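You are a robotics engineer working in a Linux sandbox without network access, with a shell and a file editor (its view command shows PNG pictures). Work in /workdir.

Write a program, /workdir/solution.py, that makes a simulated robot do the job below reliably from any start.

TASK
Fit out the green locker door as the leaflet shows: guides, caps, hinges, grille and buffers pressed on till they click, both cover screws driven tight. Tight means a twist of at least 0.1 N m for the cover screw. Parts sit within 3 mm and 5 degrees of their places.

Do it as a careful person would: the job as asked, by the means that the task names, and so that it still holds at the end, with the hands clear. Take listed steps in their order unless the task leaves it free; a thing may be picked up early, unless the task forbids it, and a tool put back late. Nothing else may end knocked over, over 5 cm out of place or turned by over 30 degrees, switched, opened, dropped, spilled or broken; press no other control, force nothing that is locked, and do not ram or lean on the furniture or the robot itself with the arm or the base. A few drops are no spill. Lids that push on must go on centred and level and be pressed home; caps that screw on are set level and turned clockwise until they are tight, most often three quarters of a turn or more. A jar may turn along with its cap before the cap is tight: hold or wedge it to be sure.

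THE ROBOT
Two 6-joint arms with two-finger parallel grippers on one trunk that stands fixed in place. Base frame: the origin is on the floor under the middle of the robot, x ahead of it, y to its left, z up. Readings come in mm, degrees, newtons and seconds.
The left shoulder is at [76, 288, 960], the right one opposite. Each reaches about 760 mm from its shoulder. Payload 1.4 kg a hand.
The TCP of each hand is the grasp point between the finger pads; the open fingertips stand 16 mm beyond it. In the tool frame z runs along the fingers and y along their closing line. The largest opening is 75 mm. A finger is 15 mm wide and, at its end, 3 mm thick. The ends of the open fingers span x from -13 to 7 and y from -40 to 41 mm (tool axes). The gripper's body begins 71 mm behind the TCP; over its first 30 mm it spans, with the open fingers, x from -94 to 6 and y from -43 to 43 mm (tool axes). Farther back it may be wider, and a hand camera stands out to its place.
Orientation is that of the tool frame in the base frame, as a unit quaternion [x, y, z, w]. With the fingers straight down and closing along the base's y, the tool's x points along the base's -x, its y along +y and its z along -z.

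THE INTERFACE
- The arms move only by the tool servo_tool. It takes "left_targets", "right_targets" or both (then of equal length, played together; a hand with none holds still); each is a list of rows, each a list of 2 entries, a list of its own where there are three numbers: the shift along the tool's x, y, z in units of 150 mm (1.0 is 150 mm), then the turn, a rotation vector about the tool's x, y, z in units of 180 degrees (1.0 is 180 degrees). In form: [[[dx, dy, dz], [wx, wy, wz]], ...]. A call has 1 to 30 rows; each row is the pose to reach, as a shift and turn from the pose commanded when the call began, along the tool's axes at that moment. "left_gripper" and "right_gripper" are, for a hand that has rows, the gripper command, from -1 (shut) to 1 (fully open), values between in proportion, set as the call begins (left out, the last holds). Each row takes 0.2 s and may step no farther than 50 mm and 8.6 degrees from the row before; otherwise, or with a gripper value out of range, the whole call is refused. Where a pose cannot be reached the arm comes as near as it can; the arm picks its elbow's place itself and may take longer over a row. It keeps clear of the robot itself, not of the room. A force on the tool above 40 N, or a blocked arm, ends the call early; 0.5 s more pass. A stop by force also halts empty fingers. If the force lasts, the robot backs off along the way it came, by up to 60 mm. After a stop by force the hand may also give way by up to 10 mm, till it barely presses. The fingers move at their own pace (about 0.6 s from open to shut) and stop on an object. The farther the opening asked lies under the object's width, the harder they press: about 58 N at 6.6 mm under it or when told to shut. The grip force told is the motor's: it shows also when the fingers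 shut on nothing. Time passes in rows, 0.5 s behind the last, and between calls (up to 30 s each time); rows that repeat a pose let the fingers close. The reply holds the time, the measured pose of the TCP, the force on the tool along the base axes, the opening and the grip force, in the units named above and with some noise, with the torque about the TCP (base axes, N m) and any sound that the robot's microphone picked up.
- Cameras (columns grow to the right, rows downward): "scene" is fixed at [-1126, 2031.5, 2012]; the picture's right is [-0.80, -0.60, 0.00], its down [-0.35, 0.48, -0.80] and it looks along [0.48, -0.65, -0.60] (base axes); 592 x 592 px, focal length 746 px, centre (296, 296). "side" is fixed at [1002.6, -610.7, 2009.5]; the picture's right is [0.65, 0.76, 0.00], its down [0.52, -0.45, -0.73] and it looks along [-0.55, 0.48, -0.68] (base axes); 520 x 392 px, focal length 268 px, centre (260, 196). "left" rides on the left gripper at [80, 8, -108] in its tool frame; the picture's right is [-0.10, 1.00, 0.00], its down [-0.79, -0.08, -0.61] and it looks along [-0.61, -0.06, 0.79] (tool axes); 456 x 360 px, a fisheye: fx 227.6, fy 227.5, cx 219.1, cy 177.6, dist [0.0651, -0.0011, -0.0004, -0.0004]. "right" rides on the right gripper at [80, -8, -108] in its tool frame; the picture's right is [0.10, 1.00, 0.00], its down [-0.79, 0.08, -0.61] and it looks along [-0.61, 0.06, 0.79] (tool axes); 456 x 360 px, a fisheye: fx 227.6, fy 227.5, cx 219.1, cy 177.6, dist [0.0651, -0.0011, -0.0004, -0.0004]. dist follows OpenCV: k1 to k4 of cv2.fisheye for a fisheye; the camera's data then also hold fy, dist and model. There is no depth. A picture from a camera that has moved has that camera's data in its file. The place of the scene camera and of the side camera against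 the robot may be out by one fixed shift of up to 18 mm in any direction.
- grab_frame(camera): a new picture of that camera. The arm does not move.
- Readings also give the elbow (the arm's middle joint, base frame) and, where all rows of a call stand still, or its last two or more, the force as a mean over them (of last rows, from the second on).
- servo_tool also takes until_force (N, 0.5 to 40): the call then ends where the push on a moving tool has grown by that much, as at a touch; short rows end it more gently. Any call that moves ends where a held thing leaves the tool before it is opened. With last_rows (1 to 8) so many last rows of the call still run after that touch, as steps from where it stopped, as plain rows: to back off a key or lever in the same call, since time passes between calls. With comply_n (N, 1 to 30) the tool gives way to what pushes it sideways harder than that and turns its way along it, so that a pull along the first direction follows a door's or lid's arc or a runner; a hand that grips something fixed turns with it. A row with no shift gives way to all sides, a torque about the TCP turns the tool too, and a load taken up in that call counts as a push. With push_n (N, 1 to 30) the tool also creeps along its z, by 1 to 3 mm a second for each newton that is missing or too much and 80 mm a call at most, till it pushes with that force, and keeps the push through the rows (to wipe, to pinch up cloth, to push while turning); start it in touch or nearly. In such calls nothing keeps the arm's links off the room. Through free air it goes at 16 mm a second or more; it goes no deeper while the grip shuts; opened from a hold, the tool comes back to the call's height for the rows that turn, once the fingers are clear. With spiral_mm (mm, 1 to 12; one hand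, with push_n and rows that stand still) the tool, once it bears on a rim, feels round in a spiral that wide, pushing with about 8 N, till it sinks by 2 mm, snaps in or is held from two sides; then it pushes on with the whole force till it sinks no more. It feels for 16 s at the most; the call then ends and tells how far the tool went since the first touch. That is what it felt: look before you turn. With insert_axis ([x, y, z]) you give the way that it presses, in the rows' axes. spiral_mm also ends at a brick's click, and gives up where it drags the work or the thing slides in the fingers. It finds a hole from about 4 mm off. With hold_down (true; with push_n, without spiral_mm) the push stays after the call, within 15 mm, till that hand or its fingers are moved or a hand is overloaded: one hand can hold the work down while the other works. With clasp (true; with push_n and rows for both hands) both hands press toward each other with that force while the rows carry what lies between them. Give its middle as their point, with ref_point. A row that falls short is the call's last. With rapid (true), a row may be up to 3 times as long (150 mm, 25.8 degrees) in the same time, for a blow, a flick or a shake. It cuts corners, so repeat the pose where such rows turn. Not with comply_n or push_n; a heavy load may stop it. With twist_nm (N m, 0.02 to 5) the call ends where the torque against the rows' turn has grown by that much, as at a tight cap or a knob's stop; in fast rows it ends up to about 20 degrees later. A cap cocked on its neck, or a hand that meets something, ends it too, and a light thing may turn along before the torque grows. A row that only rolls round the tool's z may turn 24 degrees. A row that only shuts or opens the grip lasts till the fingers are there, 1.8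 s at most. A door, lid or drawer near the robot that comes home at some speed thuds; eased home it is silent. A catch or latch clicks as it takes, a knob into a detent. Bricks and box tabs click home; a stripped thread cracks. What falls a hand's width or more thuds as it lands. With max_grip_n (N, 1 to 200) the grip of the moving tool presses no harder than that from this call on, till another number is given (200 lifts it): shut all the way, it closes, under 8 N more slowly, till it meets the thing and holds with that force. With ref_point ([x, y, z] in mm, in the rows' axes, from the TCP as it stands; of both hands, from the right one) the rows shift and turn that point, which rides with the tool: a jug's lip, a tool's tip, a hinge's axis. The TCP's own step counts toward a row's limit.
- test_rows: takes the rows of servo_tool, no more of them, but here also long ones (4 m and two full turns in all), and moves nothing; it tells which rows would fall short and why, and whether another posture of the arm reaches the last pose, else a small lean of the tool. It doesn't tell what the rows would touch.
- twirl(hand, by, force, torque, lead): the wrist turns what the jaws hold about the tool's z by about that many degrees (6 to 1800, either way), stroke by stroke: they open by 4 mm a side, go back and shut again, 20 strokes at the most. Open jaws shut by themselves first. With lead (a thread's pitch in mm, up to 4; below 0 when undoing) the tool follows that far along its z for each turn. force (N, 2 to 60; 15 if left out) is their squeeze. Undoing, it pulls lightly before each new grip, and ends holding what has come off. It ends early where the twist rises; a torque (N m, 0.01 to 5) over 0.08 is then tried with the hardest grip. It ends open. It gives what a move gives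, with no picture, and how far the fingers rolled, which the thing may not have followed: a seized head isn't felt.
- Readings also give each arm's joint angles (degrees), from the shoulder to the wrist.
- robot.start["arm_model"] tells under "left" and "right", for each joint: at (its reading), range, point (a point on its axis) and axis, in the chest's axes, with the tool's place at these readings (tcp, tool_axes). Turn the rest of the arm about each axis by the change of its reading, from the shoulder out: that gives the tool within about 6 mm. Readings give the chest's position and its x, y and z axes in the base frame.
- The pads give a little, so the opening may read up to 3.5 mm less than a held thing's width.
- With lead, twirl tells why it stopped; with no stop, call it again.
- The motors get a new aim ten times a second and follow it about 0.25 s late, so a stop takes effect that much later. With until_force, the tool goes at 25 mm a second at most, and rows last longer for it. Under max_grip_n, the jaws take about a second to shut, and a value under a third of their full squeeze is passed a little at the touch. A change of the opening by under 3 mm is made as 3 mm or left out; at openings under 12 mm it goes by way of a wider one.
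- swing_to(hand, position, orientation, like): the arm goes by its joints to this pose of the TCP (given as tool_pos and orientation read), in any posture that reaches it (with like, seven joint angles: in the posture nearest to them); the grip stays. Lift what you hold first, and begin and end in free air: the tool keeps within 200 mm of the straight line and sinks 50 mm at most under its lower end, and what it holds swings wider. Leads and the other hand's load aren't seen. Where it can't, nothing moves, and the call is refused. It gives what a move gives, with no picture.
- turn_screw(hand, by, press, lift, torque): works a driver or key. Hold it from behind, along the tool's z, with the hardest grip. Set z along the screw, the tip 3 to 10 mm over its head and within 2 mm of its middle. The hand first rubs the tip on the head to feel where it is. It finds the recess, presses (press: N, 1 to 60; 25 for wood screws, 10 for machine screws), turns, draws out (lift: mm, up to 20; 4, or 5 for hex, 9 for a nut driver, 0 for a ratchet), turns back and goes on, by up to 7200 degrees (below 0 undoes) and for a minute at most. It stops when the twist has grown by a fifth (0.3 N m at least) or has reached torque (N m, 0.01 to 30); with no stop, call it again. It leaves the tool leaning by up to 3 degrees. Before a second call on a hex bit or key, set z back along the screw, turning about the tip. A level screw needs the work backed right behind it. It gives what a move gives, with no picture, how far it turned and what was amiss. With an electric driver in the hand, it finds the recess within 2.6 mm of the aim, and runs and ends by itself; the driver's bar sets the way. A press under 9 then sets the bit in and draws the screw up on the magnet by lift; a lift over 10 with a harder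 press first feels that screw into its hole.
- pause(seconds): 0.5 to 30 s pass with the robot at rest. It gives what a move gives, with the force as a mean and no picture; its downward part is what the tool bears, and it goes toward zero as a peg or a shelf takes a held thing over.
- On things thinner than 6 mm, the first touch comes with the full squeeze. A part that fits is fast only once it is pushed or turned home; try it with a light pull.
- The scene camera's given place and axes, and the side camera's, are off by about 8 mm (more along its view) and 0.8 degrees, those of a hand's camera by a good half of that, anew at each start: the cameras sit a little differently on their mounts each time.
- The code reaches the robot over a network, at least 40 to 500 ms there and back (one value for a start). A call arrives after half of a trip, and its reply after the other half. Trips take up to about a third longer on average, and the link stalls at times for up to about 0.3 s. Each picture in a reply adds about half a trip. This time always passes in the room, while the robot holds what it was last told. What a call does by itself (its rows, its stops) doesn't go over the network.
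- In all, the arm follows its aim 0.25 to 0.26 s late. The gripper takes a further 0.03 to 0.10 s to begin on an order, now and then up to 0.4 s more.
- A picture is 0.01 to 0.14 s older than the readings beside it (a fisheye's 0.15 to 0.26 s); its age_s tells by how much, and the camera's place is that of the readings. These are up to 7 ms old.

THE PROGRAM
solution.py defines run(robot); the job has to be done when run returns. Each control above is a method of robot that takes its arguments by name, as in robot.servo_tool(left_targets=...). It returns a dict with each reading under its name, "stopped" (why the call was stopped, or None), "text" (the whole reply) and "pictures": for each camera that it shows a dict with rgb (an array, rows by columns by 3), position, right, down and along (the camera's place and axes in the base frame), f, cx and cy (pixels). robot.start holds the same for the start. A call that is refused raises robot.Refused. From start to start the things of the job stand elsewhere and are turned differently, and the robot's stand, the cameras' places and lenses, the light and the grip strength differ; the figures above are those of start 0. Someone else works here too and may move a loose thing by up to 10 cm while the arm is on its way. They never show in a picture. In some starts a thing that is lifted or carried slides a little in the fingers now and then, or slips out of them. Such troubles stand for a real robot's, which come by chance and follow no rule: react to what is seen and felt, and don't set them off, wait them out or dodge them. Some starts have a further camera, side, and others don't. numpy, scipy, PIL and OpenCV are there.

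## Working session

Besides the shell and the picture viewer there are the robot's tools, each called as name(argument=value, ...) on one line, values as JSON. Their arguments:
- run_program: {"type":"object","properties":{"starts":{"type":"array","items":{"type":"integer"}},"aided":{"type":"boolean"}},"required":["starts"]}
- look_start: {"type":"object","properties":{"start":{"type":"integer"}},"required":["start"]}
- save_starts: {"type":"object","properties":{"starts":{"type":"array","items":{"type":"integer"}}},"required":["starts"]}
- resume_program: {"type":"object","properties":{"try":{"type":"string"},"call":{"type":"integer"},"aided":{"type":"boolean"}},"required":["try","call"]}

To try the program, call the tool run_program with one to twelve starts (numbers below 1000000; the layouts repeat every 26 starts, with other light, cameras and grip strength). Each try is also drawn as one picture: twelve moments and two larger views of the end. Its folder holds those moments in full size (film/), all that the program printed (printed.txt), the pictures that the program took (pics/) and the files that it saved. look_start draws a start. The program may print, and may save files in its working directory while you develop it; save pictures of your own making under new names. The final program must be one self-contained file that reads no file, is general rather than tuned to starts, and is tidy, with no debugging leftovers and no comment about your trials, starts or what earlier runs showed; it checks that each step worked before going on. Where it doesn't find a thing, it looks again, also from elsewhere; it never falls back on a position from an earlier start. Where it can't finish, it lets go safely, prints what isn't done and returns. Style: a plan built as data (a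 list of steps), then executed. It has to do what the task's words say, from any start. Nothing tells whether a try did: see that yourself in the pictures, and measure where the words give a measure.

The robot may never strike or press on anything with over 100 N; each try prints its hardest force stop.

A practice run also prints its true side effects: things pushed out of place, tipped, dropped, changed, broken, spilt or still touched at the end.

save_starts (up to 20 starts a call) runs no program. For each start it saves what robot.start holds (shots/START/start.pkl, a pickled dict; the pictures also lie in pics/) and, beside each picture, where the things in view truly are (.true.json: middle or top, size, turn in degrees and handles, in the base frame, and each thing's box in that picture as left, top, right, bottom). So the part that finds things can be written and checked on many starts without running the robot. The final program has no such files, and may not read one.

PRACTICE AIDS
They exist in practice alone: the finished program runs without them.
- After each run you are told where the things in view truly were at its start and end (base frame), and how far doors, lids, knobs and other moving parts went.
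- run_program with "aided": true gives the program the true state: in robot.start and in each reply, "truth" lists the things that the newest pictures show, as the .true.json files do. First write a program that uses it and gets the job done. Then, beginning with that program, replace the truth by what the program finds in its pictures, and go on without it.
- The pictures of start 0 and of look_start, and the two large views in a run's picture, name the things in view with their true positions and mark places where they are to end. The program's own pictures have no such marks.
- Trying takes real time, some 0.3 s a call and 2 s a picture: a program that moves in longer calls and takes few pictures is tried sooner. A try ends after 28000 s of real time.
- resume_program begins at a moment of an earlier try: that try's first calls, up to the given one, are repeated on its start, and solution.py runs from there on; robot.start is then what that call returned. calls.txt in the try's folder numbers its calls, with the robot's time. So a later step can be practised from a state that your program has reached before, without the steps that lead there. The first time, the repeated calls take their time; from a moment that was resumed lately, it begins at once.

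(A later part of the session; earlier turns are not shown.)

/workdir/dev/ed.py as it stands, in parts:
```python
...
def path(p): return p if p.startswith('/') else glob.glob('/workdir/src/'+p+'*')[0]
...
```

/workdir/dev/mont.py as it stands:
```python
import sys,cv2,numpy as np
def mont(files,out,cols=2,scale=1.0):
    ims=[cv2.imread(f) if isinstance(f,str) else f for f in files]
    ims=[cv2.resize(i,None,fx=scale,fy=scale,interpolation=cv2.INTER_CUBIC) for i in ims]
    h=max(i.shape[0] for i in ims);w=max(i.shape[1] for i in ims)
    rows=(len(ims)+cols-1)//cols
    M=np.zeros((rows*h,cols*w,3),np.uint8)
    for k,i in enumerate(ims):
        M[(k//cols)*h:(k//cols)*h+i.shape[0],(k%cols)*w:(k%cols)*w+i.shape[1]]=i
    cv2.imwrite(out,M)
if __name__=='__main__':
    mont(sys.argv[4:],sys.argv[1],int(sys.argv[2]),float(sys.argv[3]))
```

run_program(starts=[306,281,282,283,284,285,332])

```text
start 306: the program ran to its end; ended at 2370 s after 1352 calls; force stops 0; side effects: none; picture: runs/057_start306/film.png
truly, at the start (base frame, mm): lock case middle [395.0, 275.0, 757.0], turned -90.0 degrees; latch follower middle [366.0, 372.0, 766.0], turned 57.0 degrees; profile barrel middle [318.0, 296.0, 747.0], turned 72.0 degrees; dead bolt middle [601.0, 296.0, 764.0], turned 84.0 degrees; flat latch rod middle [540.0, 375.0, 766.0], turned 0.0 degrees; flat latch rod middle [540.0, 425.0, 766.0], turned 0.0 degrees; green lock cover middle [440.0, -305.0, 768.0], turned 0.0 degrees; door stiffener middle [373.0, 30.0, 760.0], turned -90.0 degrees; rod guide middle [490.0, 329.0, 760.0], turned -60.0 degrees; push cap middle [669.0, -172.0, 761.0], turned 174.0 degrees; clip-on hinge middle [377.0, -166.0, 765.0], turned 25.0 degrees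; cover screw middle [389.0, -225.0, 756.0], turned -52.0 degrees; rod guide middle [529.0, 230.0, 760.0], turned -70.0 degrees; push cap middle [730.0, -270.0, 748.0], turned -80.0 degrees; door buffer middle [555.0, -223.0, 759.0], turned -46.0 degrees; clip-on hinge middle [515.0, -215.0, 765.0], turned -90.0 degrees
truly, at the end (base frame, mm): lock case middle [480.0, 29.0, 760.0], turned -90.0 degrees; flat latch rod middle [466.0, 115.0, 771.0], turned 90.0 degrees; flat latch rod middle [495.0, -56.0, 771.0], turned -90.0 degrees; green lock cover middle [479.0, 29.0, 772.0], turned 90.0 degrees; door stiffener middle [558.0, 29.0, 763.0], turned -90.0 degrees; rod guide middle [466.0, 165.0, 768.0], turned 91.0 degrees; push cap middle [558.0, 172.0, 767.0], turned -66.0 degrees; door buffer middle [355.0, -252.0, 759.0], turned 46.0 degrees; clip-on hinge middle [615.0, 137.0, 768.0], turned -91.0 degrees; cover screw middle [481.0, 98.0, 783.0], turned 135.0 degrees; rod guide middle [495.0, -105.0, 768.0], turned -90.0 degrees; clip-on hinge middle [615.0, -79.0, 768.0], turned -90.0 degrees; vent grille middle [612.0, 29.0, 763.0], turned 90.0 degrees; amber screwdriver middle [518.0, -372.0, 772.0], turned 0.0 degrees
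Stopped: no hand can take the push cap. Not done: fit push cap, fit buffer, fit buffer

start 281: the program ran to its end; ended at 2767 s after 1410 calls; force stops 0; side effects: none; picture: runs/057_start281/film.png
truly, at the start (base frame, mm): lock case middle [375.0, 41.0, 757.0], turned -91.0 degrees; latch follower middle [534.0, 120.0, 766.0], turned -76.0 degrees; profile barrel middle [533.0, 276.0, 753.0], turned -125.0 degrees; dead bolt middle [683.0, 77.0, 761.0], turned 111.0 degrees; flat latch rod middle [540.0, 175.0, 766.0], turned 0.0 degrees; flat latch rod middle [540.0, 225.0, 766.0], turned 0.0 degrees; green lock cover middle [440.0, -505.0, 768.0], turned 0.0 degrees; door stiffener middle [384.0, -198.0, 760.0], turned -92.0 degrees; rod guide middle [437.0, 53.0, 760.0], turned -89.0 degrees; push cap middle [580.0, -392.0, 761.0], turned -90.0 degrees; door buffer middle [598.0, -486.0, 759.0], turned 57.0 degrees; clip-on hinge middle [461.0, -420.0, 765.0], turned 73.0 degrees; cover screw middle [323.0, -371.0, 749.0], turned -55.0 degrees; rod guide middle [406.0, 153.0, 760.0], turned 69.0 degrees; push cap middle [635.0, -474.0, 761.0], turned 3.0 degrees; door buffer middle [668.0, -369.0, 759.0], turned -26.0 degrees
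truly, at the end (base frame, mm): lock case middle [481.0, -170.0, 760.0], turned -91.0 degrees; latch follower middle [481.0, -171.0, 769.0], turned -89.0 degrees; profile barrel middle [481.0, -144.0, 768.0], turned -90.0 degrees; dead bolt middle [480.0, -196.0, 771.0], turned -90.0 degrees; flat latch rod middle [496.0, -255.0, 771.0], turned -90.0 degrees; flat latch rod middle [466.0, -86.0, 771.0], turned 90.0 degrees; green lock cover middle [481.0, -170.0, 772.0], turned -91.0 degrees; door stiffener middle [558.0, -171.0, 763.0], turned -90.0 degrees; rod guide middle [496.0, -305.0, 768.0], turned 91.0 degrees; push cap middle [558.0, -28.0, 767.0], turned -87.0 degrees; door buffer middle [444.0, -67.0, 766.0], turned -164.0 degrees; clip-on hinge middle [615.0, -278.0, 768.0], turned -90.0 degrees; rod guide middle [466.0, -35.0, 768.0], turned -90.0 degrees; clip-on hinge middle [615.0, -62.0, 768.0], turned -90.0 degrees; vent grille middle [612.0, -170.0, 763.0], turned 90.0 degrees; amber screwdriver middle [518.0, -572.0, 772.0], turned 0.0 degrees

start 282: the program ran to its end; ended at 2807 s after 1582 calls; force stops 1, the hardest at 40 N; side effects: none; picture: runs/057_start282/film.png
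truly, at the start (base frame, mm): lock case middle [477.0, 315.0, 755.0], turned -174.0 degrees; latch follower middle [361.0, 139.0, 766.0], turned 11.0 degrees; profile barrel middle [476.0, 173.0, 765.0], turned 2.0 degrees; dead bolt middle [655.0, 139.0, 764.0], turned -78.0 degrees; flat latch rod middle [540.0, 225.0, 766.0], turned 0.0 degrees; flat latch rod middle [540.0, 275.0, 766.0], turned 0.0 degrees; green lock cover middle [440.0, -455.0, 768.0], turned 0.0 degrees; door stiffener middle [373.0, -120.0, 760.0], turned -90.0 degrees; rod guide middle [349.0, 207.0, 760.0], turned -150.0 degrees; push cap middle [602.0, -373.0, 761.0], turned -155.0 degrees; door buffer middle [561.0, -341.0, 759.0], turned 137.0 degrees; clip-on hinge middle [453.0, -365.0, 765.0], turned -90.0 degrees; cover screw middle [400.0, -363.0, 756.0], turned -165.0 degrees; rod guide middle [505.0, 84.0, 760.0], turned 137.0 degrees; push cap middle [668.0, -420.0, 761.0], turned 39.0 degrees; door buffer middle [713.0, -335.0, 747.0], turned 138.0 degrees
truly, at the end (base frame, mm): lock case middle [480.0, -120.0, 760.0], turned -90.0 degrees; latch follower middle [481.0, -120.0, 769.0], turned -89.0 degrees; profile barrel middle [481.0, -93.0, 768.0], turned -90.0 degrees; dead bolt middle [480.0, -145.0, 771.0], turned -90.0 degrees; flat latch rod middle [466.0, -35.0, 771.0], turned 90.0 degrees; flat latch rod middle [496.0, -205.0, 771.0], turned -90.0 degrees; green lock cover middle [480.0, -120.0, 772.0], turned 90.0 degrees; door stiffener middle [558.0, -120.0, 763.0], turned 90.0 degrees; rod guide middle [466.0, 15.0, 768.0], turned 91.0 degrees; push cap middle [558.0, 22.0, 767.0], turned -77.0 degrees; door buffer middle [444.0, -17.0, 766.0], turned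 170.0 degrees; clip-on hinge middle [615.0, -228.0, 768.0], turned -90.0 degrees; rod guide middle [496.0, -255.0, 768.0], turned 90.0 degrees; push cap middle [558.0, -262.0, 767.0], turned 126.0 degrees; door buffer middle [444.0, -223.0, 766.0], turned -131.0 degrees; clip-on hinge middle [615.0, -12.0, 768.0], turned -90.0 degrees

start 283: the program ran to its end; ended at 2938 s after 1701 calls; force stops 0; side effects: none; picture: runs/057_start283/film.png
truly, at the start (base frame, mm): lock case middle [410.0, 195.0, 757.0], turned -40.0 degrees; latch follower middle [525.0, 208.0, 766.0], turned -10.0 degrees; profile barrel middle [568.0, 202.0, 765.0], turned -22.0 degrees; dead bolt middle [606.0, 143.0, 764.0], turned 51.0 degrees; flat latch rod middle [590.0, 275.0, 766.0], turned 0.0 degrees; flat latch rod middle [590.0, 325.0, 766.0], turned 0.0 degrees; green lock cover middle [490.0, -405.0, 768.0], turned 0.0 degrees; door stiffener middle [423.0, -70.0, 760.0], turned -90.0 degrees; rod guide middle [462.0, 292.0, 760.0], turned -54.0 degrees; door buffer middle [751.0, -377.0, 747.0], turned 49.0 degrees; clip-on hinge middle [503.0, -315.0, 765.0], turned -90.0 degrees; rod guide middle [547.0, 128.0, 760.0], turned -156.0 degrees; push cap middle [743.0, -245.0, 748.0], turned -110.0 degrees; door buffer middle [621.0, -313.0, 759.0], turned 99.0 degrees; clip-on hinge middle [567.0, -346.0, 765.0], turned 0.0 degrees; cover screw middle [358.0, -366.0, 744.0], turned 111.0 degrees
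truly, at the end (base frame, mm): lock case middle [531.0, -70.0, 760.0], turned -90.0 degrees; flat latch rod middle [546.0, -155.0, 771.0], turned -90.0 degrees; flat latch rod middle [516.0, 15.0, 771.0], turned 90.0 degrees; green lock cover middle [530.0, -70.0, 772.0], turned 90.0 degrees; door stiffener middle [607.0, -70.0, 763.0], turned 90.0 degrees; rod guide middle [516.0, 65.0, 768.0], turned -90.0 degrees; push cap middle [608.0, 72.0, 767.0], turned 106.0 degrees; door buffer middle [494.0, 33.0, 766.0], turned 172.0 degrees; clip-on hinge middle [665.0, 38.0, 768.0], turned -91.0 degrees; cover screw middle [531.0, -138.0, 783.0], turned 144.0 degrees; rod guide middle [546.0, -205.0, 768.0], turned 90.0 degrees; push cap middle [608.0, -212.0, 767.0], turned 95.0 degrees; door buffer middle [494.0, -173.0, 766.0], turned 164.0 degrees; clip-on hinge middle [665.0, -178.0, 768.0], turned -89.0 degrees; cover screw middle [531.0, -2.0, 783.0], turned 67.0 degrees; vent grille middle [662.0, -70.0, 763.0], turned -90.0 degrees

start 284: the program ran to its end; ended at 1573 s after 841 calls; force stops 0; side effects: none; picture: runs/057_start284/film.png
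truly, at the start (base frame, mm): lock case middle [383.0, 253.0, 757.0], turned -3.0 degrees; latch follower middle [547.0, 422.0, 754.0], turned 84.0 degrees; profile barrel middle [660.0, 303.0, 765.0], turned 114.0 degrees; dead bolt middle [562.0, 255.0, 764.0], turned -141.0 degrees; flat latch rod middle [540.0, 325.0, 766.0], turned 0.0 degrees; flat latch rod middle [540.0, 375.0, 766.0], turned 0.0 degrees; green lock cover middle [382.0, -357.0, 768.0], turned -98.0 degrees; door stiffener middle [373.0, -20.0, 760.0], turned -90.0 degrees; rod guide middle [482.0, 410.0, 760.0], turned 126.0 degrees; push cap middle [558.0, -238.0, 761.0], turned 25.0 degrees; door buffer middle [664.0, -326.0, 759.0], turned 140.0 degrees; clip-on hinge middle [453.0, -265.0, 765.0], turned -90.0 degrees; cover screw middle [356.0, -199.0, 756.0], turned 54.0 degrees; rod guide middle [540.0, 189.0, 760.0], turned -126.0 degrees; push cap middle [636.0, -269.0, 761.0], turned -14.0 degrees; door buffer middle [688.0, -288.0, 751.0], turned -31.0 degrees
truly, at the end (base frame, mm): lock case middle [480.0, -20.0, 760.0], turned -91.0 degrees; flat latch rod middle [466.0, 65.0, 771.0], turned 90.0 degrees; flat latch rod middle [496.0, -106.0, 771.0], turned -90.0 degrees; green lock cover middle [480.0, -20.0, 772.0], turned -91.0 degrees; door stiffener middle [373.0, -20.0, 760.0], turned -90.0 degrees; rod guide middle [465.0, 115.0, 768.0], turned 90.0 degrees; push cap middle [558.0, -238.0, 761.0], turned 25.0 degrees; door buffer middle [664.0, -327.0, 759.0], turned 140.0 degrees; clip-on hinge middle [454.0, -265.0, 765.0], turned -90.0 degrees; rod guide middle [495.0, -155.0, 768.0], turned -90.0 degrees; push cap middle [636.0, -269.0, 761.0], turned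 -14.0 degrees; clip-on hinge middle [516.0, -265.0, 765.0], turned -90.0 degrees; vent grille middle [655.0, -404.0, 760.0], turned -176.0 degrees; amber screwdriver middle [518.0, -422.0, 772.0], turned 0.0 degrees
Stopped: a cover screw is nowhere to be seen. Not done: fit cover screw, drive cover screw, drive cover screw, fit grille, fit hinge, fit hinge, fit stiffener, fit push cap, fit push cap, fit buffer, fit buffer

start 285: the program ran to its end; ended at 2413 s after 1325 calls; force stops 0; side effects: none; picture: runs/057_start285/film.png
truly, at the start (base frame, mm): lock case middle [314.0, 268.0, 757.0], turned -178.0 degrees; latch follower middle [355.0, 374.0, 766.0], turned 3.0 degrees; profile barrel middle [490.0, 205.0, 765.0], turned -90.0 degrees; dead bolt middle [607.0, 291.0, 764.0], turned 8.0 degrees; flat latch rod middle [490.0, 325.0, 766.0], turned 0.0 degrees; flat latch rod middle [490.0, 375.0, 766.0], turned 0.0 degrees; green lock cover middle [390.0, -355.0, 768.0], turned 0.0 degrees; door stiffener middle [323.0, -20.0, 760.0], turned -90.0 degrees; rod guide middle [365.0, 190.0, 760.0], turned 33.0 degrees; push cap middle [509.0, -233.0, 761.0], turned -137.0 degrees; door buffer middle [525.0, -266.0, 759.0], turned 62.0 degrees; clip-on hinge middle [397.0, -298.0, 765.0], turned 178.0 degrees; cover screw middle [519.0, -370.0, 756.0], turned 6.0 degrees; rod guide middle [421.0, 428.0, 753.0], turned 114.0 degrees; push cap middle [582.0, -275.0, 761.0], turned 40.0 degrees; door buffer middle [620.0, 22.0, 759.0], turned 93.0 degrees
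truly, at the end (base frame, mm): lock case middle [431.0, -20.0, 760.0], turned -90.0 degrees; flat latch rod middle [416.0, 65.0, 771.0], turned 90.0 degrees; flat latch rod middle [446.0, -105.0, 771.0], turned -90.0 degrees; green lock cover middle [430.0, -21.0, 772.0], turned 90.0 degrees; door stiffener middle [507.0, -20.0, 763.0], turned -90.0 degrees; rod guide middle [416.0, 115.0, 768.0], turned 90.0 degrees; push cap middle [508.0, 122.0, 767.0], turned -170.0 degrees; door buffer middle [394.0, -123.0, 766.0], turned 176.0 degrees; clip-on hinge middle [565.0, -128.0, 768.0], turned -90.0 degrees; rod guide middle [446.0, -155.0, 768.0], turned -89.0 degrees; push cap middle [508.0, -162.0, 767.0], turned 52.0 degrees; door buffer middle [394.0, 83.0, 766.0], turned 155.0 degrees; clip-on hinge middle [565.0, 88.0, 768.0], turned -90.0 degrees; cover screw middle [431.0, -88.0, 783.0], turned -70.0 degrees; vent grille middle [562.0, -20.0, 763.0], turned -90.0 degrees; amber screwdriver middle [469.0, -422.0, 772.0], turned 2.0 degrees

start 332: the program ran to its end; ended at 3931 s after 2226 calls; force stops 0; side effects: none; picture: runs/057_start332/film.png
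truly, at the start (base frame, mm): lock case middle [395.0, 275.0, 757.0], turned -90.0 degrees; latch follower middle [366.0, 372.0, 766.0], turned 57.0 degrees; profile barrel middle [318.0, 296.0, 747.0], turned 72.0 degrees; dead bolt middle [601.0, 296.0, 764.0], turned 84.0 degrees; flat latch rod middle [540.0, 375.0, 766.0], turned 0.0 degrees; flat latch rod middle [540.0, 425.0, 766.0], turned 0.0 degrees; green lock cover middle [440.0, -305.0, 768.0], turned 0.0 degrees; door stiffener middle [373.0, 30.0, 760.0], turned -90.0 degrees; rod guide middle [490.0, 329.0, 760.0], turned -60.0 degrees; clip-on hinge middle [377.0, -166.0, 765.0], turned 25.0 degrees; cover screw middle [389.0, -225.0, 756.0], turned -52.0 degrees; rod guide middle [529.0, 230.0, 760.0], turned -70.0 degrees; push cap middle [730.0, -270.0, 748.0], turned -80.0 degrees; door buffer middle [555.0, -223.0, 759.0], turned -46.0 degrees; clip-on hinge middle [515.0, -215.0, 765.0], turned -90.0 degrees; cover screw middle [326.0, -217.0, 744.0], turned 11.0 degrees
truly, at the end (base frame, mm): lock case middle [480.0, 29.0, 760.0], turned -90.0 degrees; flat latch rod middle [465.0, 114.0, 771.0], turned 90.0 degrees; flat latch rod middle [496.0, -56.0, 771.0], turned -90.0 degrees; green lock cover middle [481.0, 29.0, 772.0], turned 89.0 degrees; door stiffener middle [557.0, 30.0, 763.0], turned -90.0 degrees; rod guide middle [465.0, 164.0, 768.0], turned -89.0 degrees; push cap middle [557.0, 172.0, 767.0], turned 5.0 degrees; door buffer middle [443.0, 132.0, 766.0], turned -14.0 degrees; clip-on hinge middle [615.0, 138.0, 768.0], turned -90.0 degrees; rod guide middle [496.0, -106.0, 768.0], turned -90.0 degrees; push cap middle [558.0, -112.0, 767.0], turned 124.0 degrees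; door buffer middle [444.0, -74.0, 766.0], turned -134.0 degrees; clip-on hinge middle [615.0, -78.0, 768.0], turned -90.0 degrees; cover screw middle [481.0, -39.0, 783.0], turned 162.0 degrees; vent grille middle [612.0, 30.0, 763.0], turned 90.0 degrees; amber screwdriver middle [518.0, -372.0, 772.0], turned 0.0 degrees
```

```bash
cd /workdir; grep -n "no hand can take\|nowhere to be seen" -B22 -A6 solution.py | cut -c1-150 | head -150; tail -30 runs/057_start306/calls.txt | cut -c1-150; ls runs/057_start306/pics | grep png | tail -12; ls runs/057_start284/pics | grep png | tail -40 | tr '\n' ' '
```

```text
2302-            gone.remove(part)
2303-
2304-    def search(self, name, lost=None):
2305-        """Find a loose part anew, first around the place where it was lost."""
2306-        others, evidence = [part for part in self.parts if part is not lost], []
2307-        self.parts, self.ground = list(others), Ground(part.body for part in others if part.fitted)
2308-        self.berth = max(0, 0.8 * KINDS[name].girth + 0.2 * KINDS[name].model.radius - 10)
2309-        try:
2310-            for views, low, high, plain in self.sweeps(lost and lost.centre):
2311-                views = [each.view for each in evidence[-12:]] + views
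2312-                if evidence:
2313-                    self.take_stock(views, low, high)
2314-                evidence = [self.evidence(view).wary() for view in views]
2315-                fallen = lost and find_fallen(lost, evidence)
2316-                found = [fallen] if fallen and fallen.plainness > plain - 0.15 else []
2317-                if evidence and not (found and fallen.kind.big and fallen.plainness > 1.1):
2318-                    found = self.find(evidence, [name], low, high, plain=plain) or found
2319-                if found:
2320-                    self.parts, found[0].seen_close = others + found, True
2321-                    return found[0]
2322-        finally:
2323-            self.berth = 0
2324:        raise Trouble(f"a {name} is nowhere to be seen")
2325-
2326-
2327-# ---------------------------------------------------------------- handling parts
2328-
2329-HOVER = 28.0
2330-STUCK = 10.5
--
2621-                if not part.fitted:
2622-                    self.work(part.step, part)
2623-            self.square(self.named("follower").step)
2624-            self.shaken = False
2625-
2626-    def fetch(self, part, routes):
2627-        """Take a part in the hold that its best route starts with, or else in any way that gets it out, or else shove it."""
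2628-        cost, hold, tool = routes.best_pick(part.pose)
2629-        if np.isfinite(cost) and routes.room.wariness(tool) < 1.5:
2630-            arm, grip = divmod(hold, len(routes.grips.poses))
2631-            part.pose = tool @ inverse(routes.grips.poses[grip])
2632-            return self.take(self.arms[arm], part, tool, routes.grips.widths[grip], hold)
2633-        grips = rough_grips(part, self.arms, routes.room)
2634-        if not grips or grips[0][0] > 2.2:
2635-            grips += [grip for side in BOTH for grip in rough_grips(part, self.arms, routes.room, 2.7 * side)]
2636-            grips.sort(key=first)
2637-        handy = grips and grips[0][0] < 2.2 + 2 * (len(routes.room.shunned) % 3 == 2)
2638-        pushes = [] if handy else shoves(part, self.arms, routes.room, easing_shifts(part, self.arms, routes.room))
2639-        if pushes:
2640-            self.shove(pushes[0][1], part, *pushes[0][2:])
2641-            return routes.room.shunned.append(self.attempt)
2642-        if not grips:
2643:            raise Trouble(f"no hand can take the {part.kind.name}")
2644-        _, arm, tool, gap = grips[0]
2645-        return self.take(arm, part, tool, gap - 6)
2646-
2647-    def deliver(self, arm, step, routes):
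2648-        """Bring the load to its place, or lay it down where it can be taken in a better way."""
2649-        pose, goal = (None, None) if arm.load.hold is None else routes.best_place(arm.load.hold)
1323 2315.2 s servo_tool
1324 2317.6 s servo_tool
1325 2322.8 s servo_tool
1326 2328.8 s servo_tool
1327 2328.9 s grab_frame
1328 2331.1 s servo_tool
1329 2331.9 s servo_tool
1330 2332.7 s servo_tool
1331 2333.5 s servo_tool
1332 2334.3 s servo_tool
1333 2335.1 s servo_tool
1334 2336.6 s servo_tool
1335 2338.4 s servo_tool
1336 2343.9 s servo_tool
1337 2346.1 s servo_tool
1338 2347.4 s servo_tool
1339 2347.5 s grab_frame
1340 2348.7 s servo_tool
1341 2349.5 s servo_tool
1342 2350.2 s servo_tool
1343 2351.2 s servo_tool
1344 2352.0 s servo_tool
1345 2352.9 s servo_tool
1346 2353.7 s servo_tool
1347 2356.2 s servo_tool
1348 2357.6 s servo_tool
1349 2359.0 s servo_tool
1350 2361.4 s servo_tool
1351 2361.4 s grab_frame
1352 2369.7 s servo_tool
747_right.png
762_right.png
772_right.png
775_right.png
777_right.png
780_left.png
799_left.png
843_left.png
894_left.png
935_left.png
938_right.png
959_right.png
809_left.png 811_left.png 813_left.png 815_left.png 817_left.png 819_left.png 821_left.png 825_right.png 828_right.png 830_right.png 832_right.png 834_right.png 836_right.png 838_right.png 840_right.png 842_right.png 846_right.png 849_right.png 852_left.png 854_left.png 856_left.png 858_left.png 860_left.png 862_left.png 864_left.png 866_left.png 868_left.png 871_right.png 873_right.png 875_right.png 877_right.png 879_right.png 881_right.png 883_right.png 886_right.png 888_right.png 890_right.png 892_right.png 895_left.png 897_left.png 
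```

View /workdir/runs/057_start306/film.png

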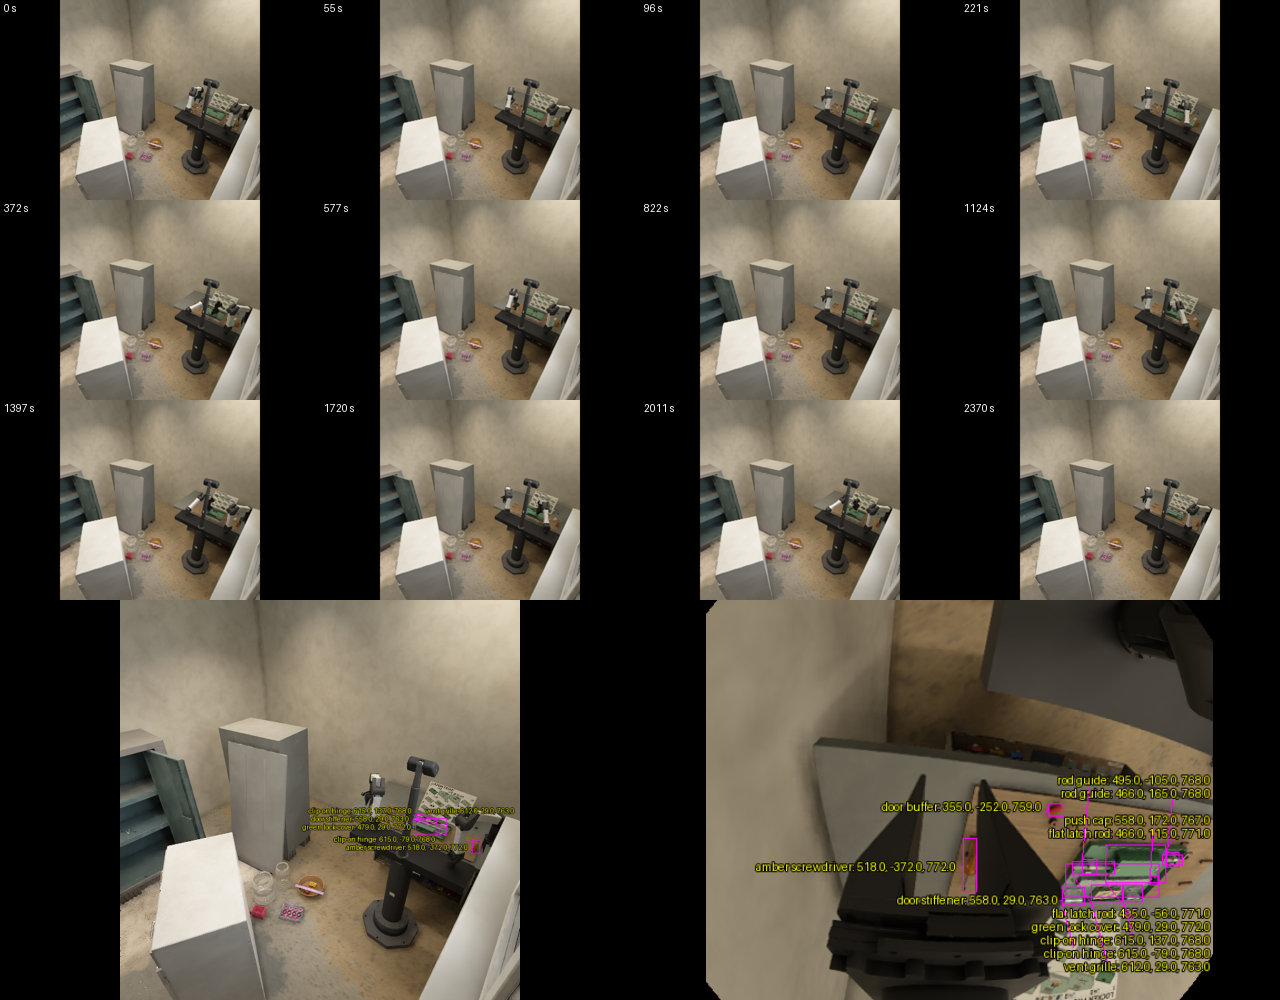

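View /workdir/runs/057_start284/film.png

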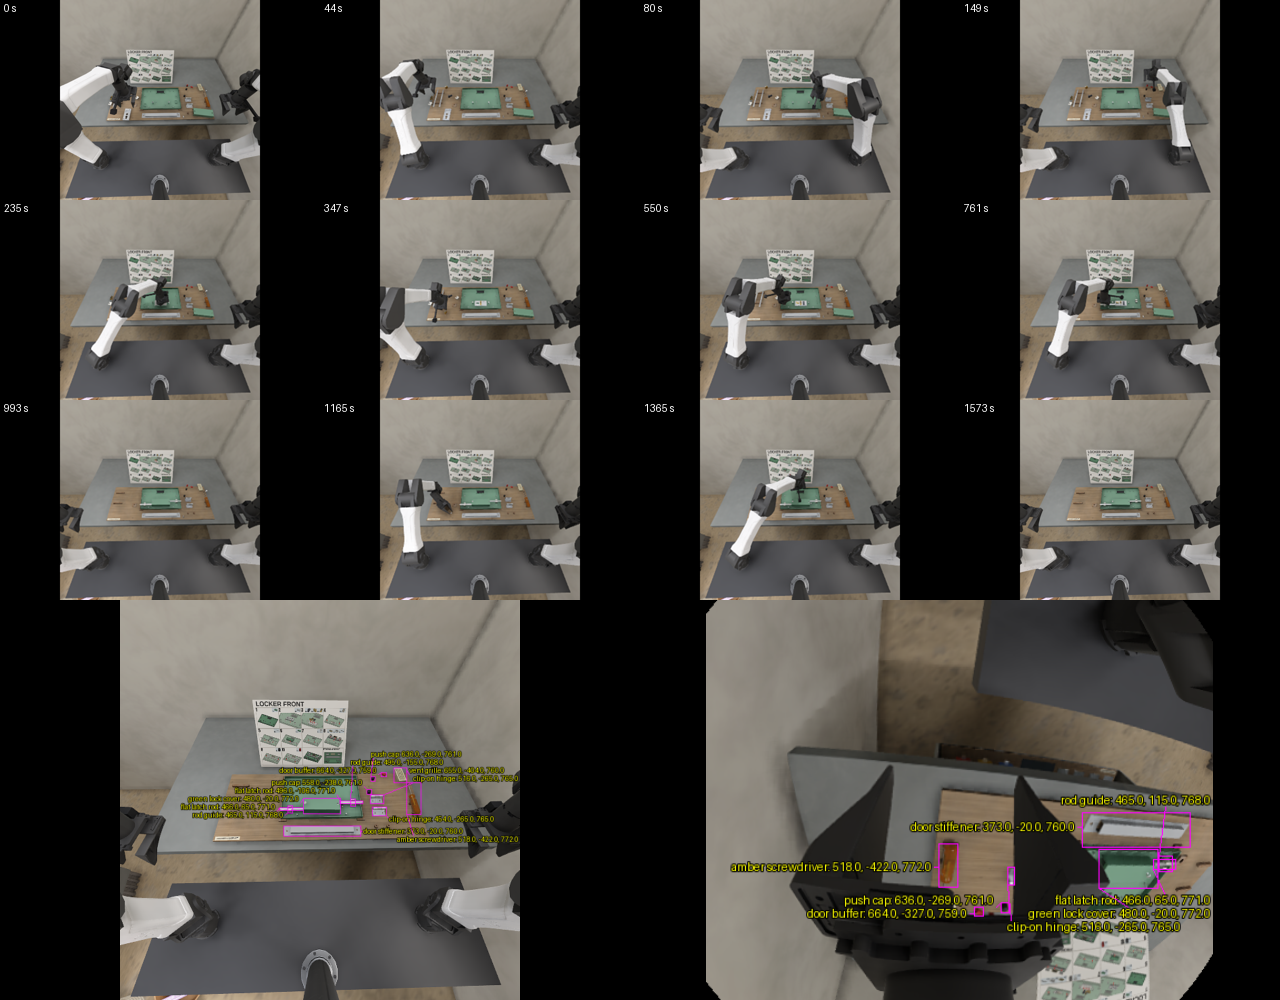

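```bash
cd /workdir; timeout 40 python - <<'E'
import glob,cv2,numpy as np,os
def fr(s):
    fs=glob.glob(f'runs/057_start{s}/pics/*_left.png')+glob.glob(f'runs/057_start{s}/pics/*_right.png')
    return sorted(fs,key=lambda f:int(os.path.basename(f).split('_')[0]))
def sheet(fs,out,n=4):
    ims=[]
    for f in fs:
        im=cv2.resize(cv2.imread(f),(456,360));cv2.putText(im,os.path.basename(f),(5,18),0,.6,(0,255,255),2);ims.append(im)
    while len(ims)%n: ims.append(ims[0]*0)
    cv2.imwrite(out,np.vstack([np.hstack(ims[i:i+n]) for i in range(0,len(ims),n)]))
a=fr(306);sheet(a[-12:],'v/b.png')
b=fr(284);print([os.path.basename(f)[:-4] for f in b if int(os.path.basename(f).split('_')[0])>480])
E
cd dev; timeout 60 python endw.py 057
```

```text
['488_left', '499_left', '501_left', '509_left', '512_left', '518_left', '521_left', '526_right', '528_right', '531_right', '535_left', '548_left', '551_left', '556_right', '567_right', '581_right', '584_right', '589_left', '602_left', '610_left', '622_left', '632_left', '635_left', '639_right', '651_right', '655_right', '657_right', '659_right', '673_right', '685_left', '701_left', '712_left', '714_left', '721_left', '723_left', '730_left', '732_left', '738_left', '741_left', '747_left', '749_left', '757_left', '759_left', '767_left', '771_left', '774_right', '776_right', '778_right', '781_right', '785_right', '787_right', '789_right', '791_right', '794_right', '797_right', '800_right', '804_left', '807_left', '809_left', '811_left', '813_left', '815_left', '817_left', '819_left', '821_left', '825_right', '828_right', '830_right', '832_right', '834_right', '836_right', '838_right', '840_right', '842_right', '846_right', '849_right', '852_left', '854_left', '856_left', '858_left', '860_left', '862_left', '864_left', '866_left',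 '868_left', '871_right', '873_right', '875_right', '877_right', '879_right', '881_right', '883_right', '886_right', '888_right', '890_right', '892_right', '895_left', '897_left']
```

View /workdir/v/b.png

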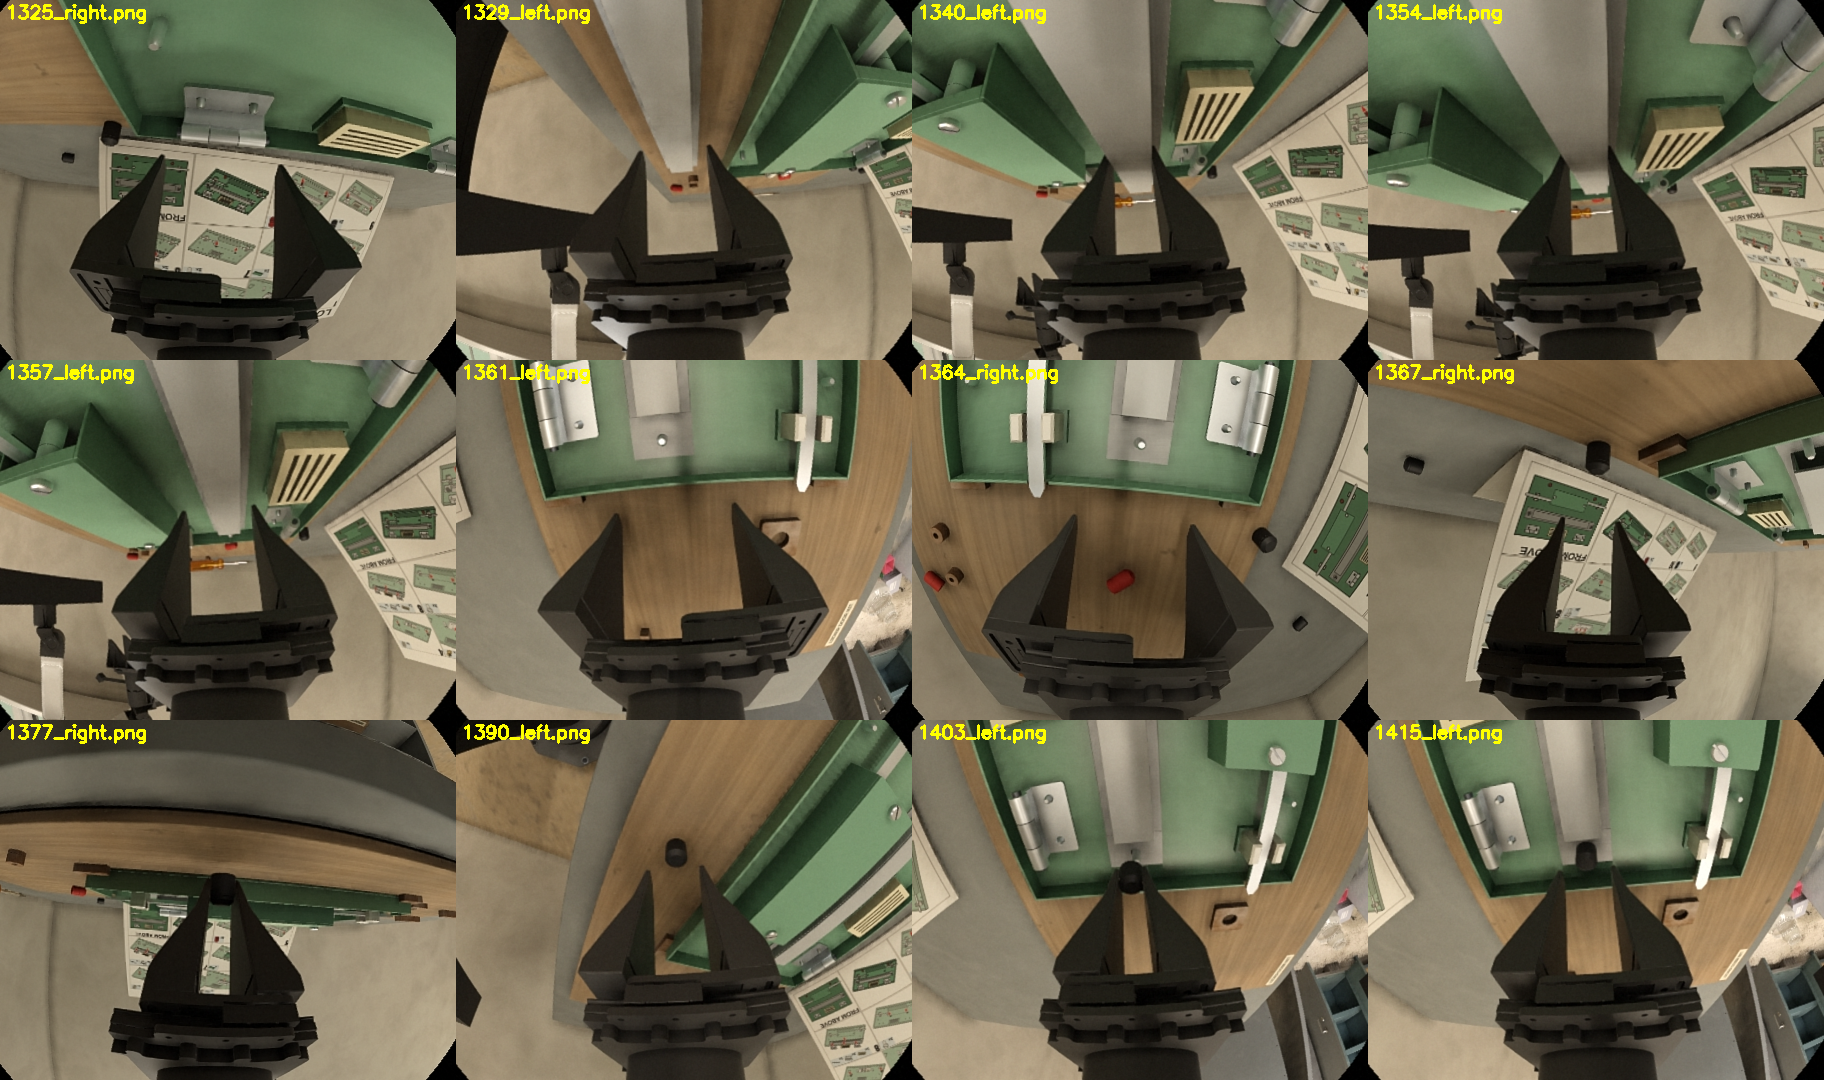

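View /workdir/v/a.png

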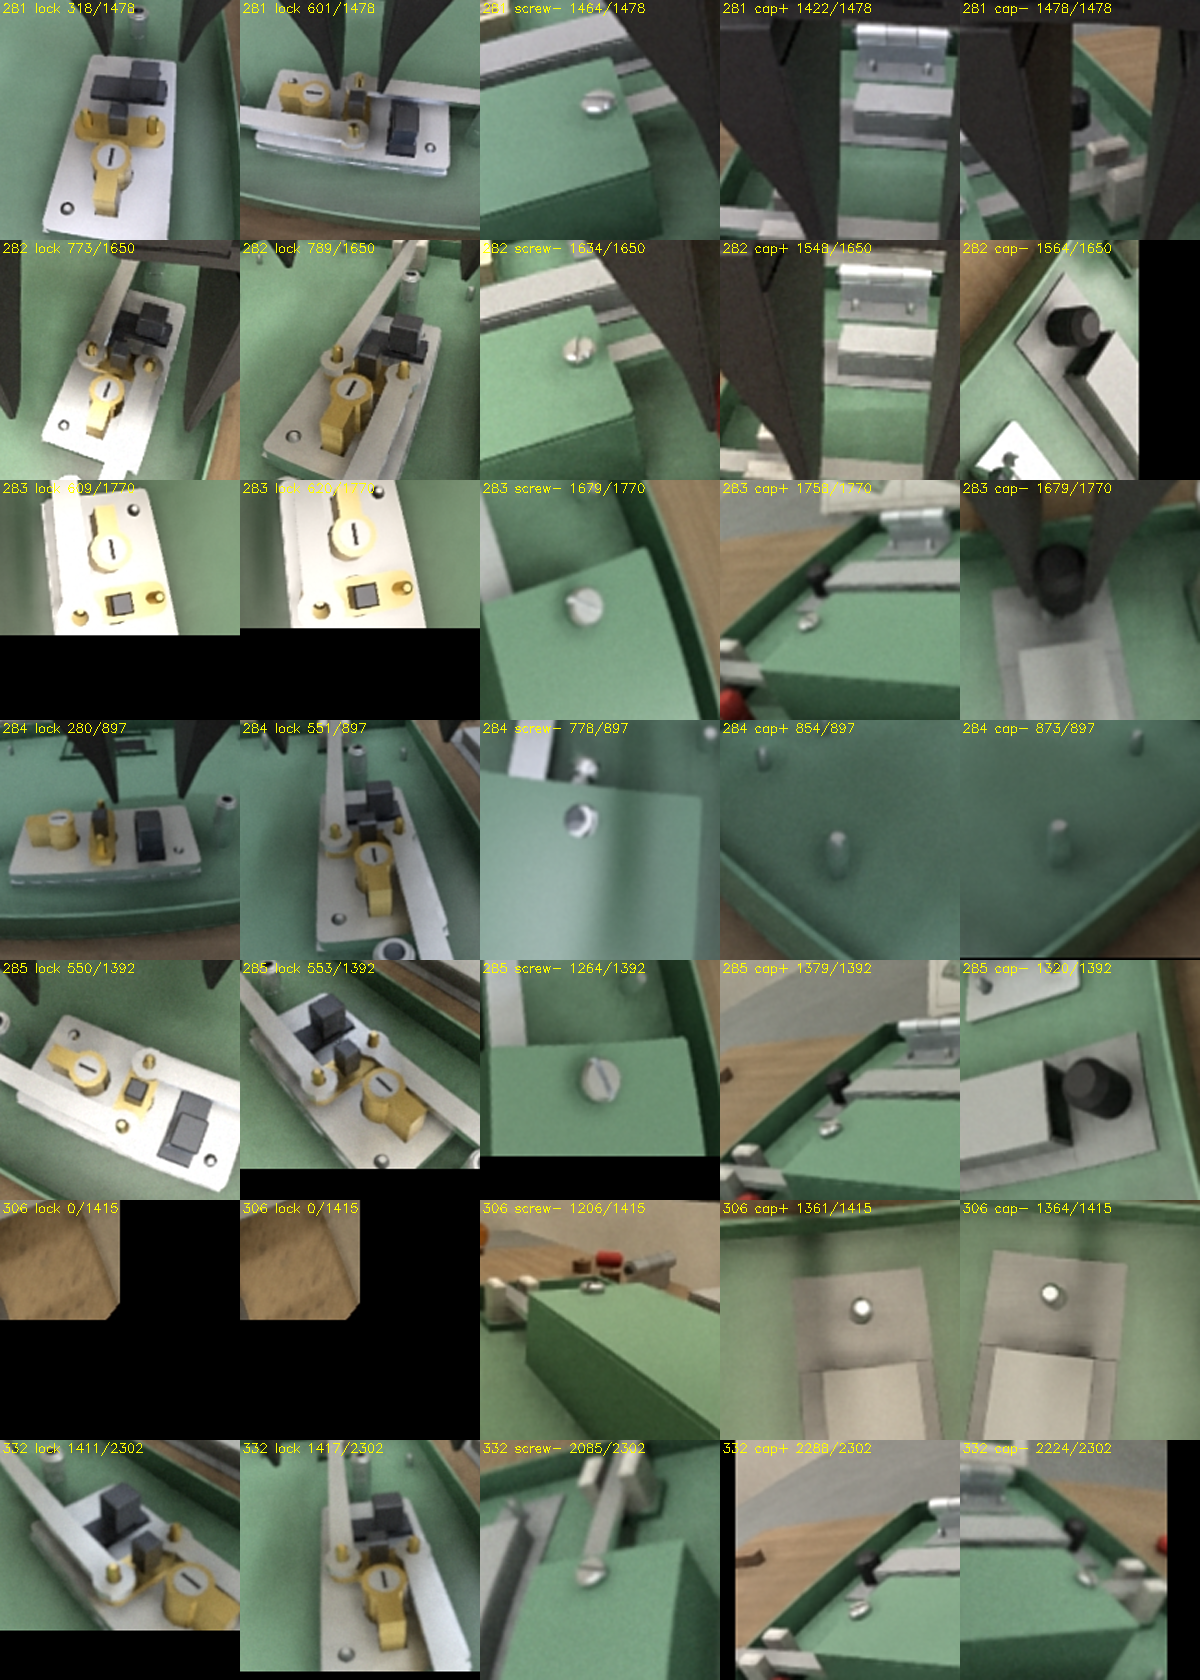

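```bash
cd /workdir; grep -n "def persist" -A32 solution.py; grep -n "def fit(" -A22 solution.py; grep -n "def work(" -A40 solution.py; grep -n "def rough_grips" -A32 solution.py; grep -n "def look_at" -A24 solution.py; grep -n "def confirm\|def look_closely\|def locate\|seen_close" solution.py
```

```text
2515:    def persist(self, action, *arguments):
2516-        """Do something, and begin it again after a mishap."""
2517-        for _ in range(3):
2518-            try:
2519-                return action(*arguments)
2520-            except (Mishap, ValueError):
2521-                self.back_off()
2522-        return action(*arguments)
2523-
2524-    @contextlib.contextmanager
2525-    def pinching(self, arm, width, opening):
2526-        """Shut the fingers on a fixed thing of about this width, and open them again whatever happens."""
2527-        try:
2528-            arm.wait(3, opening=0)
2529-            if abs(arm.gap + 0.8 - width) > 3:
2530-                raise Mishap("the fingers did not meet what they were shut on")
2531-            yield
2532-        finally:
2533-            arm.wait(3, opening=opening)
2534-
2535-
2536-# ---------------------------------------------------------------- fitting parts
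2537-
2538-MOVES = 50
2539-# Where fingertips may press on a part, and how far apart.
2540-PRESS_POINTS = {"grille": ((0, 0, 16.2), 26), "hinge": ((-2, 0, 2.5), 0), "stiffener": ((0, 0, 15.7), 14)}
2541-FINGERTIP = np.array([(x, y, 16.7) for x in (-5.5, 6.3) for y in (-2.6, 2.6)])
2542-SQUARE, SCREW_HEAD, THREAD = 8, 10.5, 6
2543-COVER_TOP = FLOOR + 33.6
2544-TWIST = 0.17
2545-# The tries at a seat: how the aim is shifted along the camera's line of sight, and whether the hand then feels around.
2546-PECKS = [(0, False), (0, False), (1, True), (-1, False), (0, True), (1.8, False), (-1.8, False)]
2547-
2575:    def fit(self, step):
2576-        """Bring the loose part for which that is easiest to the step's place, and see that it sits there."""
2577-        self.review(step)
2578-        loose = [part for part in self.parts if part.kind.name == step.name and not part.fitted] or [self.search(step.name)]
2579-        offers = [(part, self.routes(step, part)) for part in loose]
2580-        self.work(step, *min(offers, key=lambda offer: offer[1].best_pick(offer[0].pose)[0]))
2581-
2582-    def work(self, step, part, routes=None, aside=False):
2583-        """Take the next move that the part's state calls for, till it is fitted, or only set aside on the board."""
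2584-        routes, presses = routes or self.routes(step, part), 0
2585-        shunned = routes.room.shunned
2586-        for _ in range(MOVES):
2587-            holder, self.attempt = next((arm for arm in self.arms if arm.load), None), None
2588-            near = (14, 20) if presses < 4 else (2.3, 3.5)
2589-            try:
2590-                if holder and aside:
2591-                    return self.lay_down(holder, routes.room, routes.any_place(holder))
2592-                if holder and step.over and self.shaken:
2593-                    self.lay_down(holder, routes.room, routes.any_place(holder))
2594-                    self.review(step)
2595-                elif holder:
2596-                    self.deliver(holder, step, routes)
2597-                elif not part.sure:
2582:    def work(self, step, part, routes=None, aside=False):
2583-        """Take the next move that the part's state calls for, till it is fitted, or only set aside on the board."""
2584-        routes, presses = routes or self.routes(step, part), 0
2585-        shunned = routes.room.shunned
2586-        for _ in range(MOVES):
2587-            holder, self.attempt = next((arm for arm in self.arms if arm.load), None), None
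2588-            near = (14, 20) if presses < 4 else (2.3, 3.5)
2589-            try:
2590-                if holder and aside:
2591-                    return self.lay_down(holder, routes.room, routes.any_place(holder))
2592-                if holder and step.over and self.shaken:
2593-                    self.lay_down(holder, routes.room, routes.any_place(holder))
2594-                    self.review(step)
2595-                elif holder:
2596-                    self.deliver(holder, step, routes)
2597-                elif not part.sure:
2598-                    part = self.search(step.name, part)
2599-                elif step.name in PRESS_POINTS and within(part.kind.apart(part.pose, step.seat), *near):
2600-                    presses += 1
2601-                    if not (step.framed and presses == 2 and self.edge_in(part, step, routes.room)):
2602-                        self.press(part, step, shunned, presses > 2)
2603-                else:
2604-                    presses = 0
2605-                    self.fetch(part, routes)
2606-            except Mishap:
2607-                self.back_off()
2608-                if self.attempt is not None:
2609-                    shunned.append(self.attempt)
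2610-                    routes = self.routes(step, part, shunned, routes.highest)
2611-            if part.fitted:
2612-                return None
2613-        raise Trouble(f"the {step.name} does not go home")
2614-
2615-    def review(self, step):
2616-        """If something has fallen, look at the parts that this step shuts in, and fit those again that it has knocked out."""
2617-        if step.over and self.shaken:
2618-            for part in [part for part in self.parts if part.kind.name in step.over]:
2619-                for view in self.look_at(part.centre, []):
2620-                    self.inspect(view.arm, part, part.step)
2621-                if not part.fitted:
2622-                    self.work(part.step, part)
1978:def rough_grips(part, arms, room, bias=0):
1979-    """Grips that need not fit a part's faces, for getting it out of a tight place: cost, arm, tool's pose and opening.
1980-
1981-    With a bias, one finger comes down close along the part, to get between it and a wall."""
1982-    kind = part.kind
1983-    points = carry(part.pose, kind.filling[np.random.default_rng(0).permutation(len(kind.filling))[:900]]).astype(np.float32)
1984-    found = []
1985-    for heading in range(0, 360, 12):
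1986-        ahead, leans = rot(heading * Z)[:, 0], np.array(list(itertools.product(range(-40, 53, 6), range(-28, 29, 7))))
1987-        turns = np.array([frame(turn=rot(heading * Z) @ rot(roll * X) @ leaning(0, pitch)) for pitch, roll in leans], np.float32)
1988-        for along in np.linspace(-1, 1, 7) * min(0.7 * kind.model.radius, 14):
1989-            tools, middle = turns.copy(), part.centre + along * ahead
1990-            near = points[np.abs((points - middle) @ ahead) < 9]
1991-            if len(near) < 20:
1992-                continue
1993-            tools[:, :3, 3] = middle - tools[:, :3, :3] @ (0, 0, 12)
1994-            across = (near - tools[:, None, :3, 3]) @ tools[:, :3, 1:2]
1995-            tools[:, :3, 3] += tools[:, :3, 1] * ((across.max(1) + across.min(1)) / 2 + bias)
1996-            gaps = np.ptp(across, axis=1)[:, 0] + 6
1997-            sinks = np.minimum(room.for_tips(tools, gaps - 8, gaps, reliefs=[room.exact if bias else room.close])[0] - 0.8,
1998-                               room.for_rest(tools, gaps) - 2)
1999-            tools[:, 2, 3] -= np.minimum(sinks, 3)
2000-            reaches = np.array([reach_cost(arm, tools) for arm in arms])
2001-            for k in np.flatnonzero(np.isfinite(reaches).any(0) & (gaps < WIDEST)):
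2002-                local = carry(inverse(tools[k]), points)
2003-                held, around = local[on_pads(local, 1)], local[on_pads(local, -2.5)]
2004-                if len(held) < 15:
2005-                    continue
2006-                sides = [held[side * held[:, 1] > (side * held[:, 1]).max() - 0.7] for side in BOTH]
2007-                line = sides[0].mean(0) - sides[1].mean(0)
2008-                wedge = max((side * around[:, 1]).max() - (side * held[:, 1]).max() for side in BOTH)
2009-                spare = gaps[k] / 2 - np.abs(around[:, 1]).max()
2010-                if spare + 0.7 * abs(bias) > 1.5 and line[1] > 3:
2251:    def look_at(self, spot, earlier, nearest=0):
2252-        """A view of a spot, as close and steep as can be, and from another side than the earlier views."""
2253-        room, offers = Room(self.bodies()), []
2254-        turns = np.array([frame(turn=leaning(heading, lean)) for heading in range(-150, 151, 15) for lean in range(-24, 50, 8)])
2255-        tools = np.concatenate([frame(spot) @ turns @ frame(-point) for point in IN_SIGHT if point[2] >= nearest])
2256-        for arm in self.arms:
2257-            eyes = (tools @ arm.mount)[:, :3, 3] - spot
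2258-            worth = np.sqrt(np.maximum(unit(eyes)[:, 2], 0)) / np.linalg.norm(eyes, axis=1) * (1.0 if arm.parked else 1.2)
2259-            for view in earlier:
2260-                worth *= np.minimum(1, 0.3 + np.linalg.norm(eyes + spot - view.camera[:3, 3], axis=1) / 160)
2261-            worth *= (reach_cost(arm, tools) < 0.5) & (self.headroom(arm, room, tools, WIDEST) > 20)
2262-            offers.append((worth.max(), arm, tools[worth.argmax()]))
2263-        worth, arm, tool = max(offers, key=first)
2264-        if worth <= 0:
2265-            return []
2266-        self.travel(arm, tool, WIDEST)
2267-        return [self.look(arm)]
2268-
2269-    def sweeps(self, spot):
2270-        """Ever wider looks for a thing that was last at this spot, if anywhere: new views, the area that they cover,
2271-        and how plainly the thing has to show."""
2272-        if spot is not None:
2273-            spot, views = np.r_[np.clip(spot[:2], *WORKTOP), FLOOR], []
2274-            for _ in range(3):
2275-                views += self.look_at(spot, views)
1064:    seen_close: bool = False
1086:        self.fitted, self.seen_close = False, True
2165:    def locate(self, view, scales=(4, 4, 2, 2, 1, 1)):
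2320:                    self.parts, found[0].seen_close = others + found, True
2370:                 for pose in part.kind.twins(seen.pose) if not part.seen_close]
2677:        load.hold, part.seen_close = None, False
```

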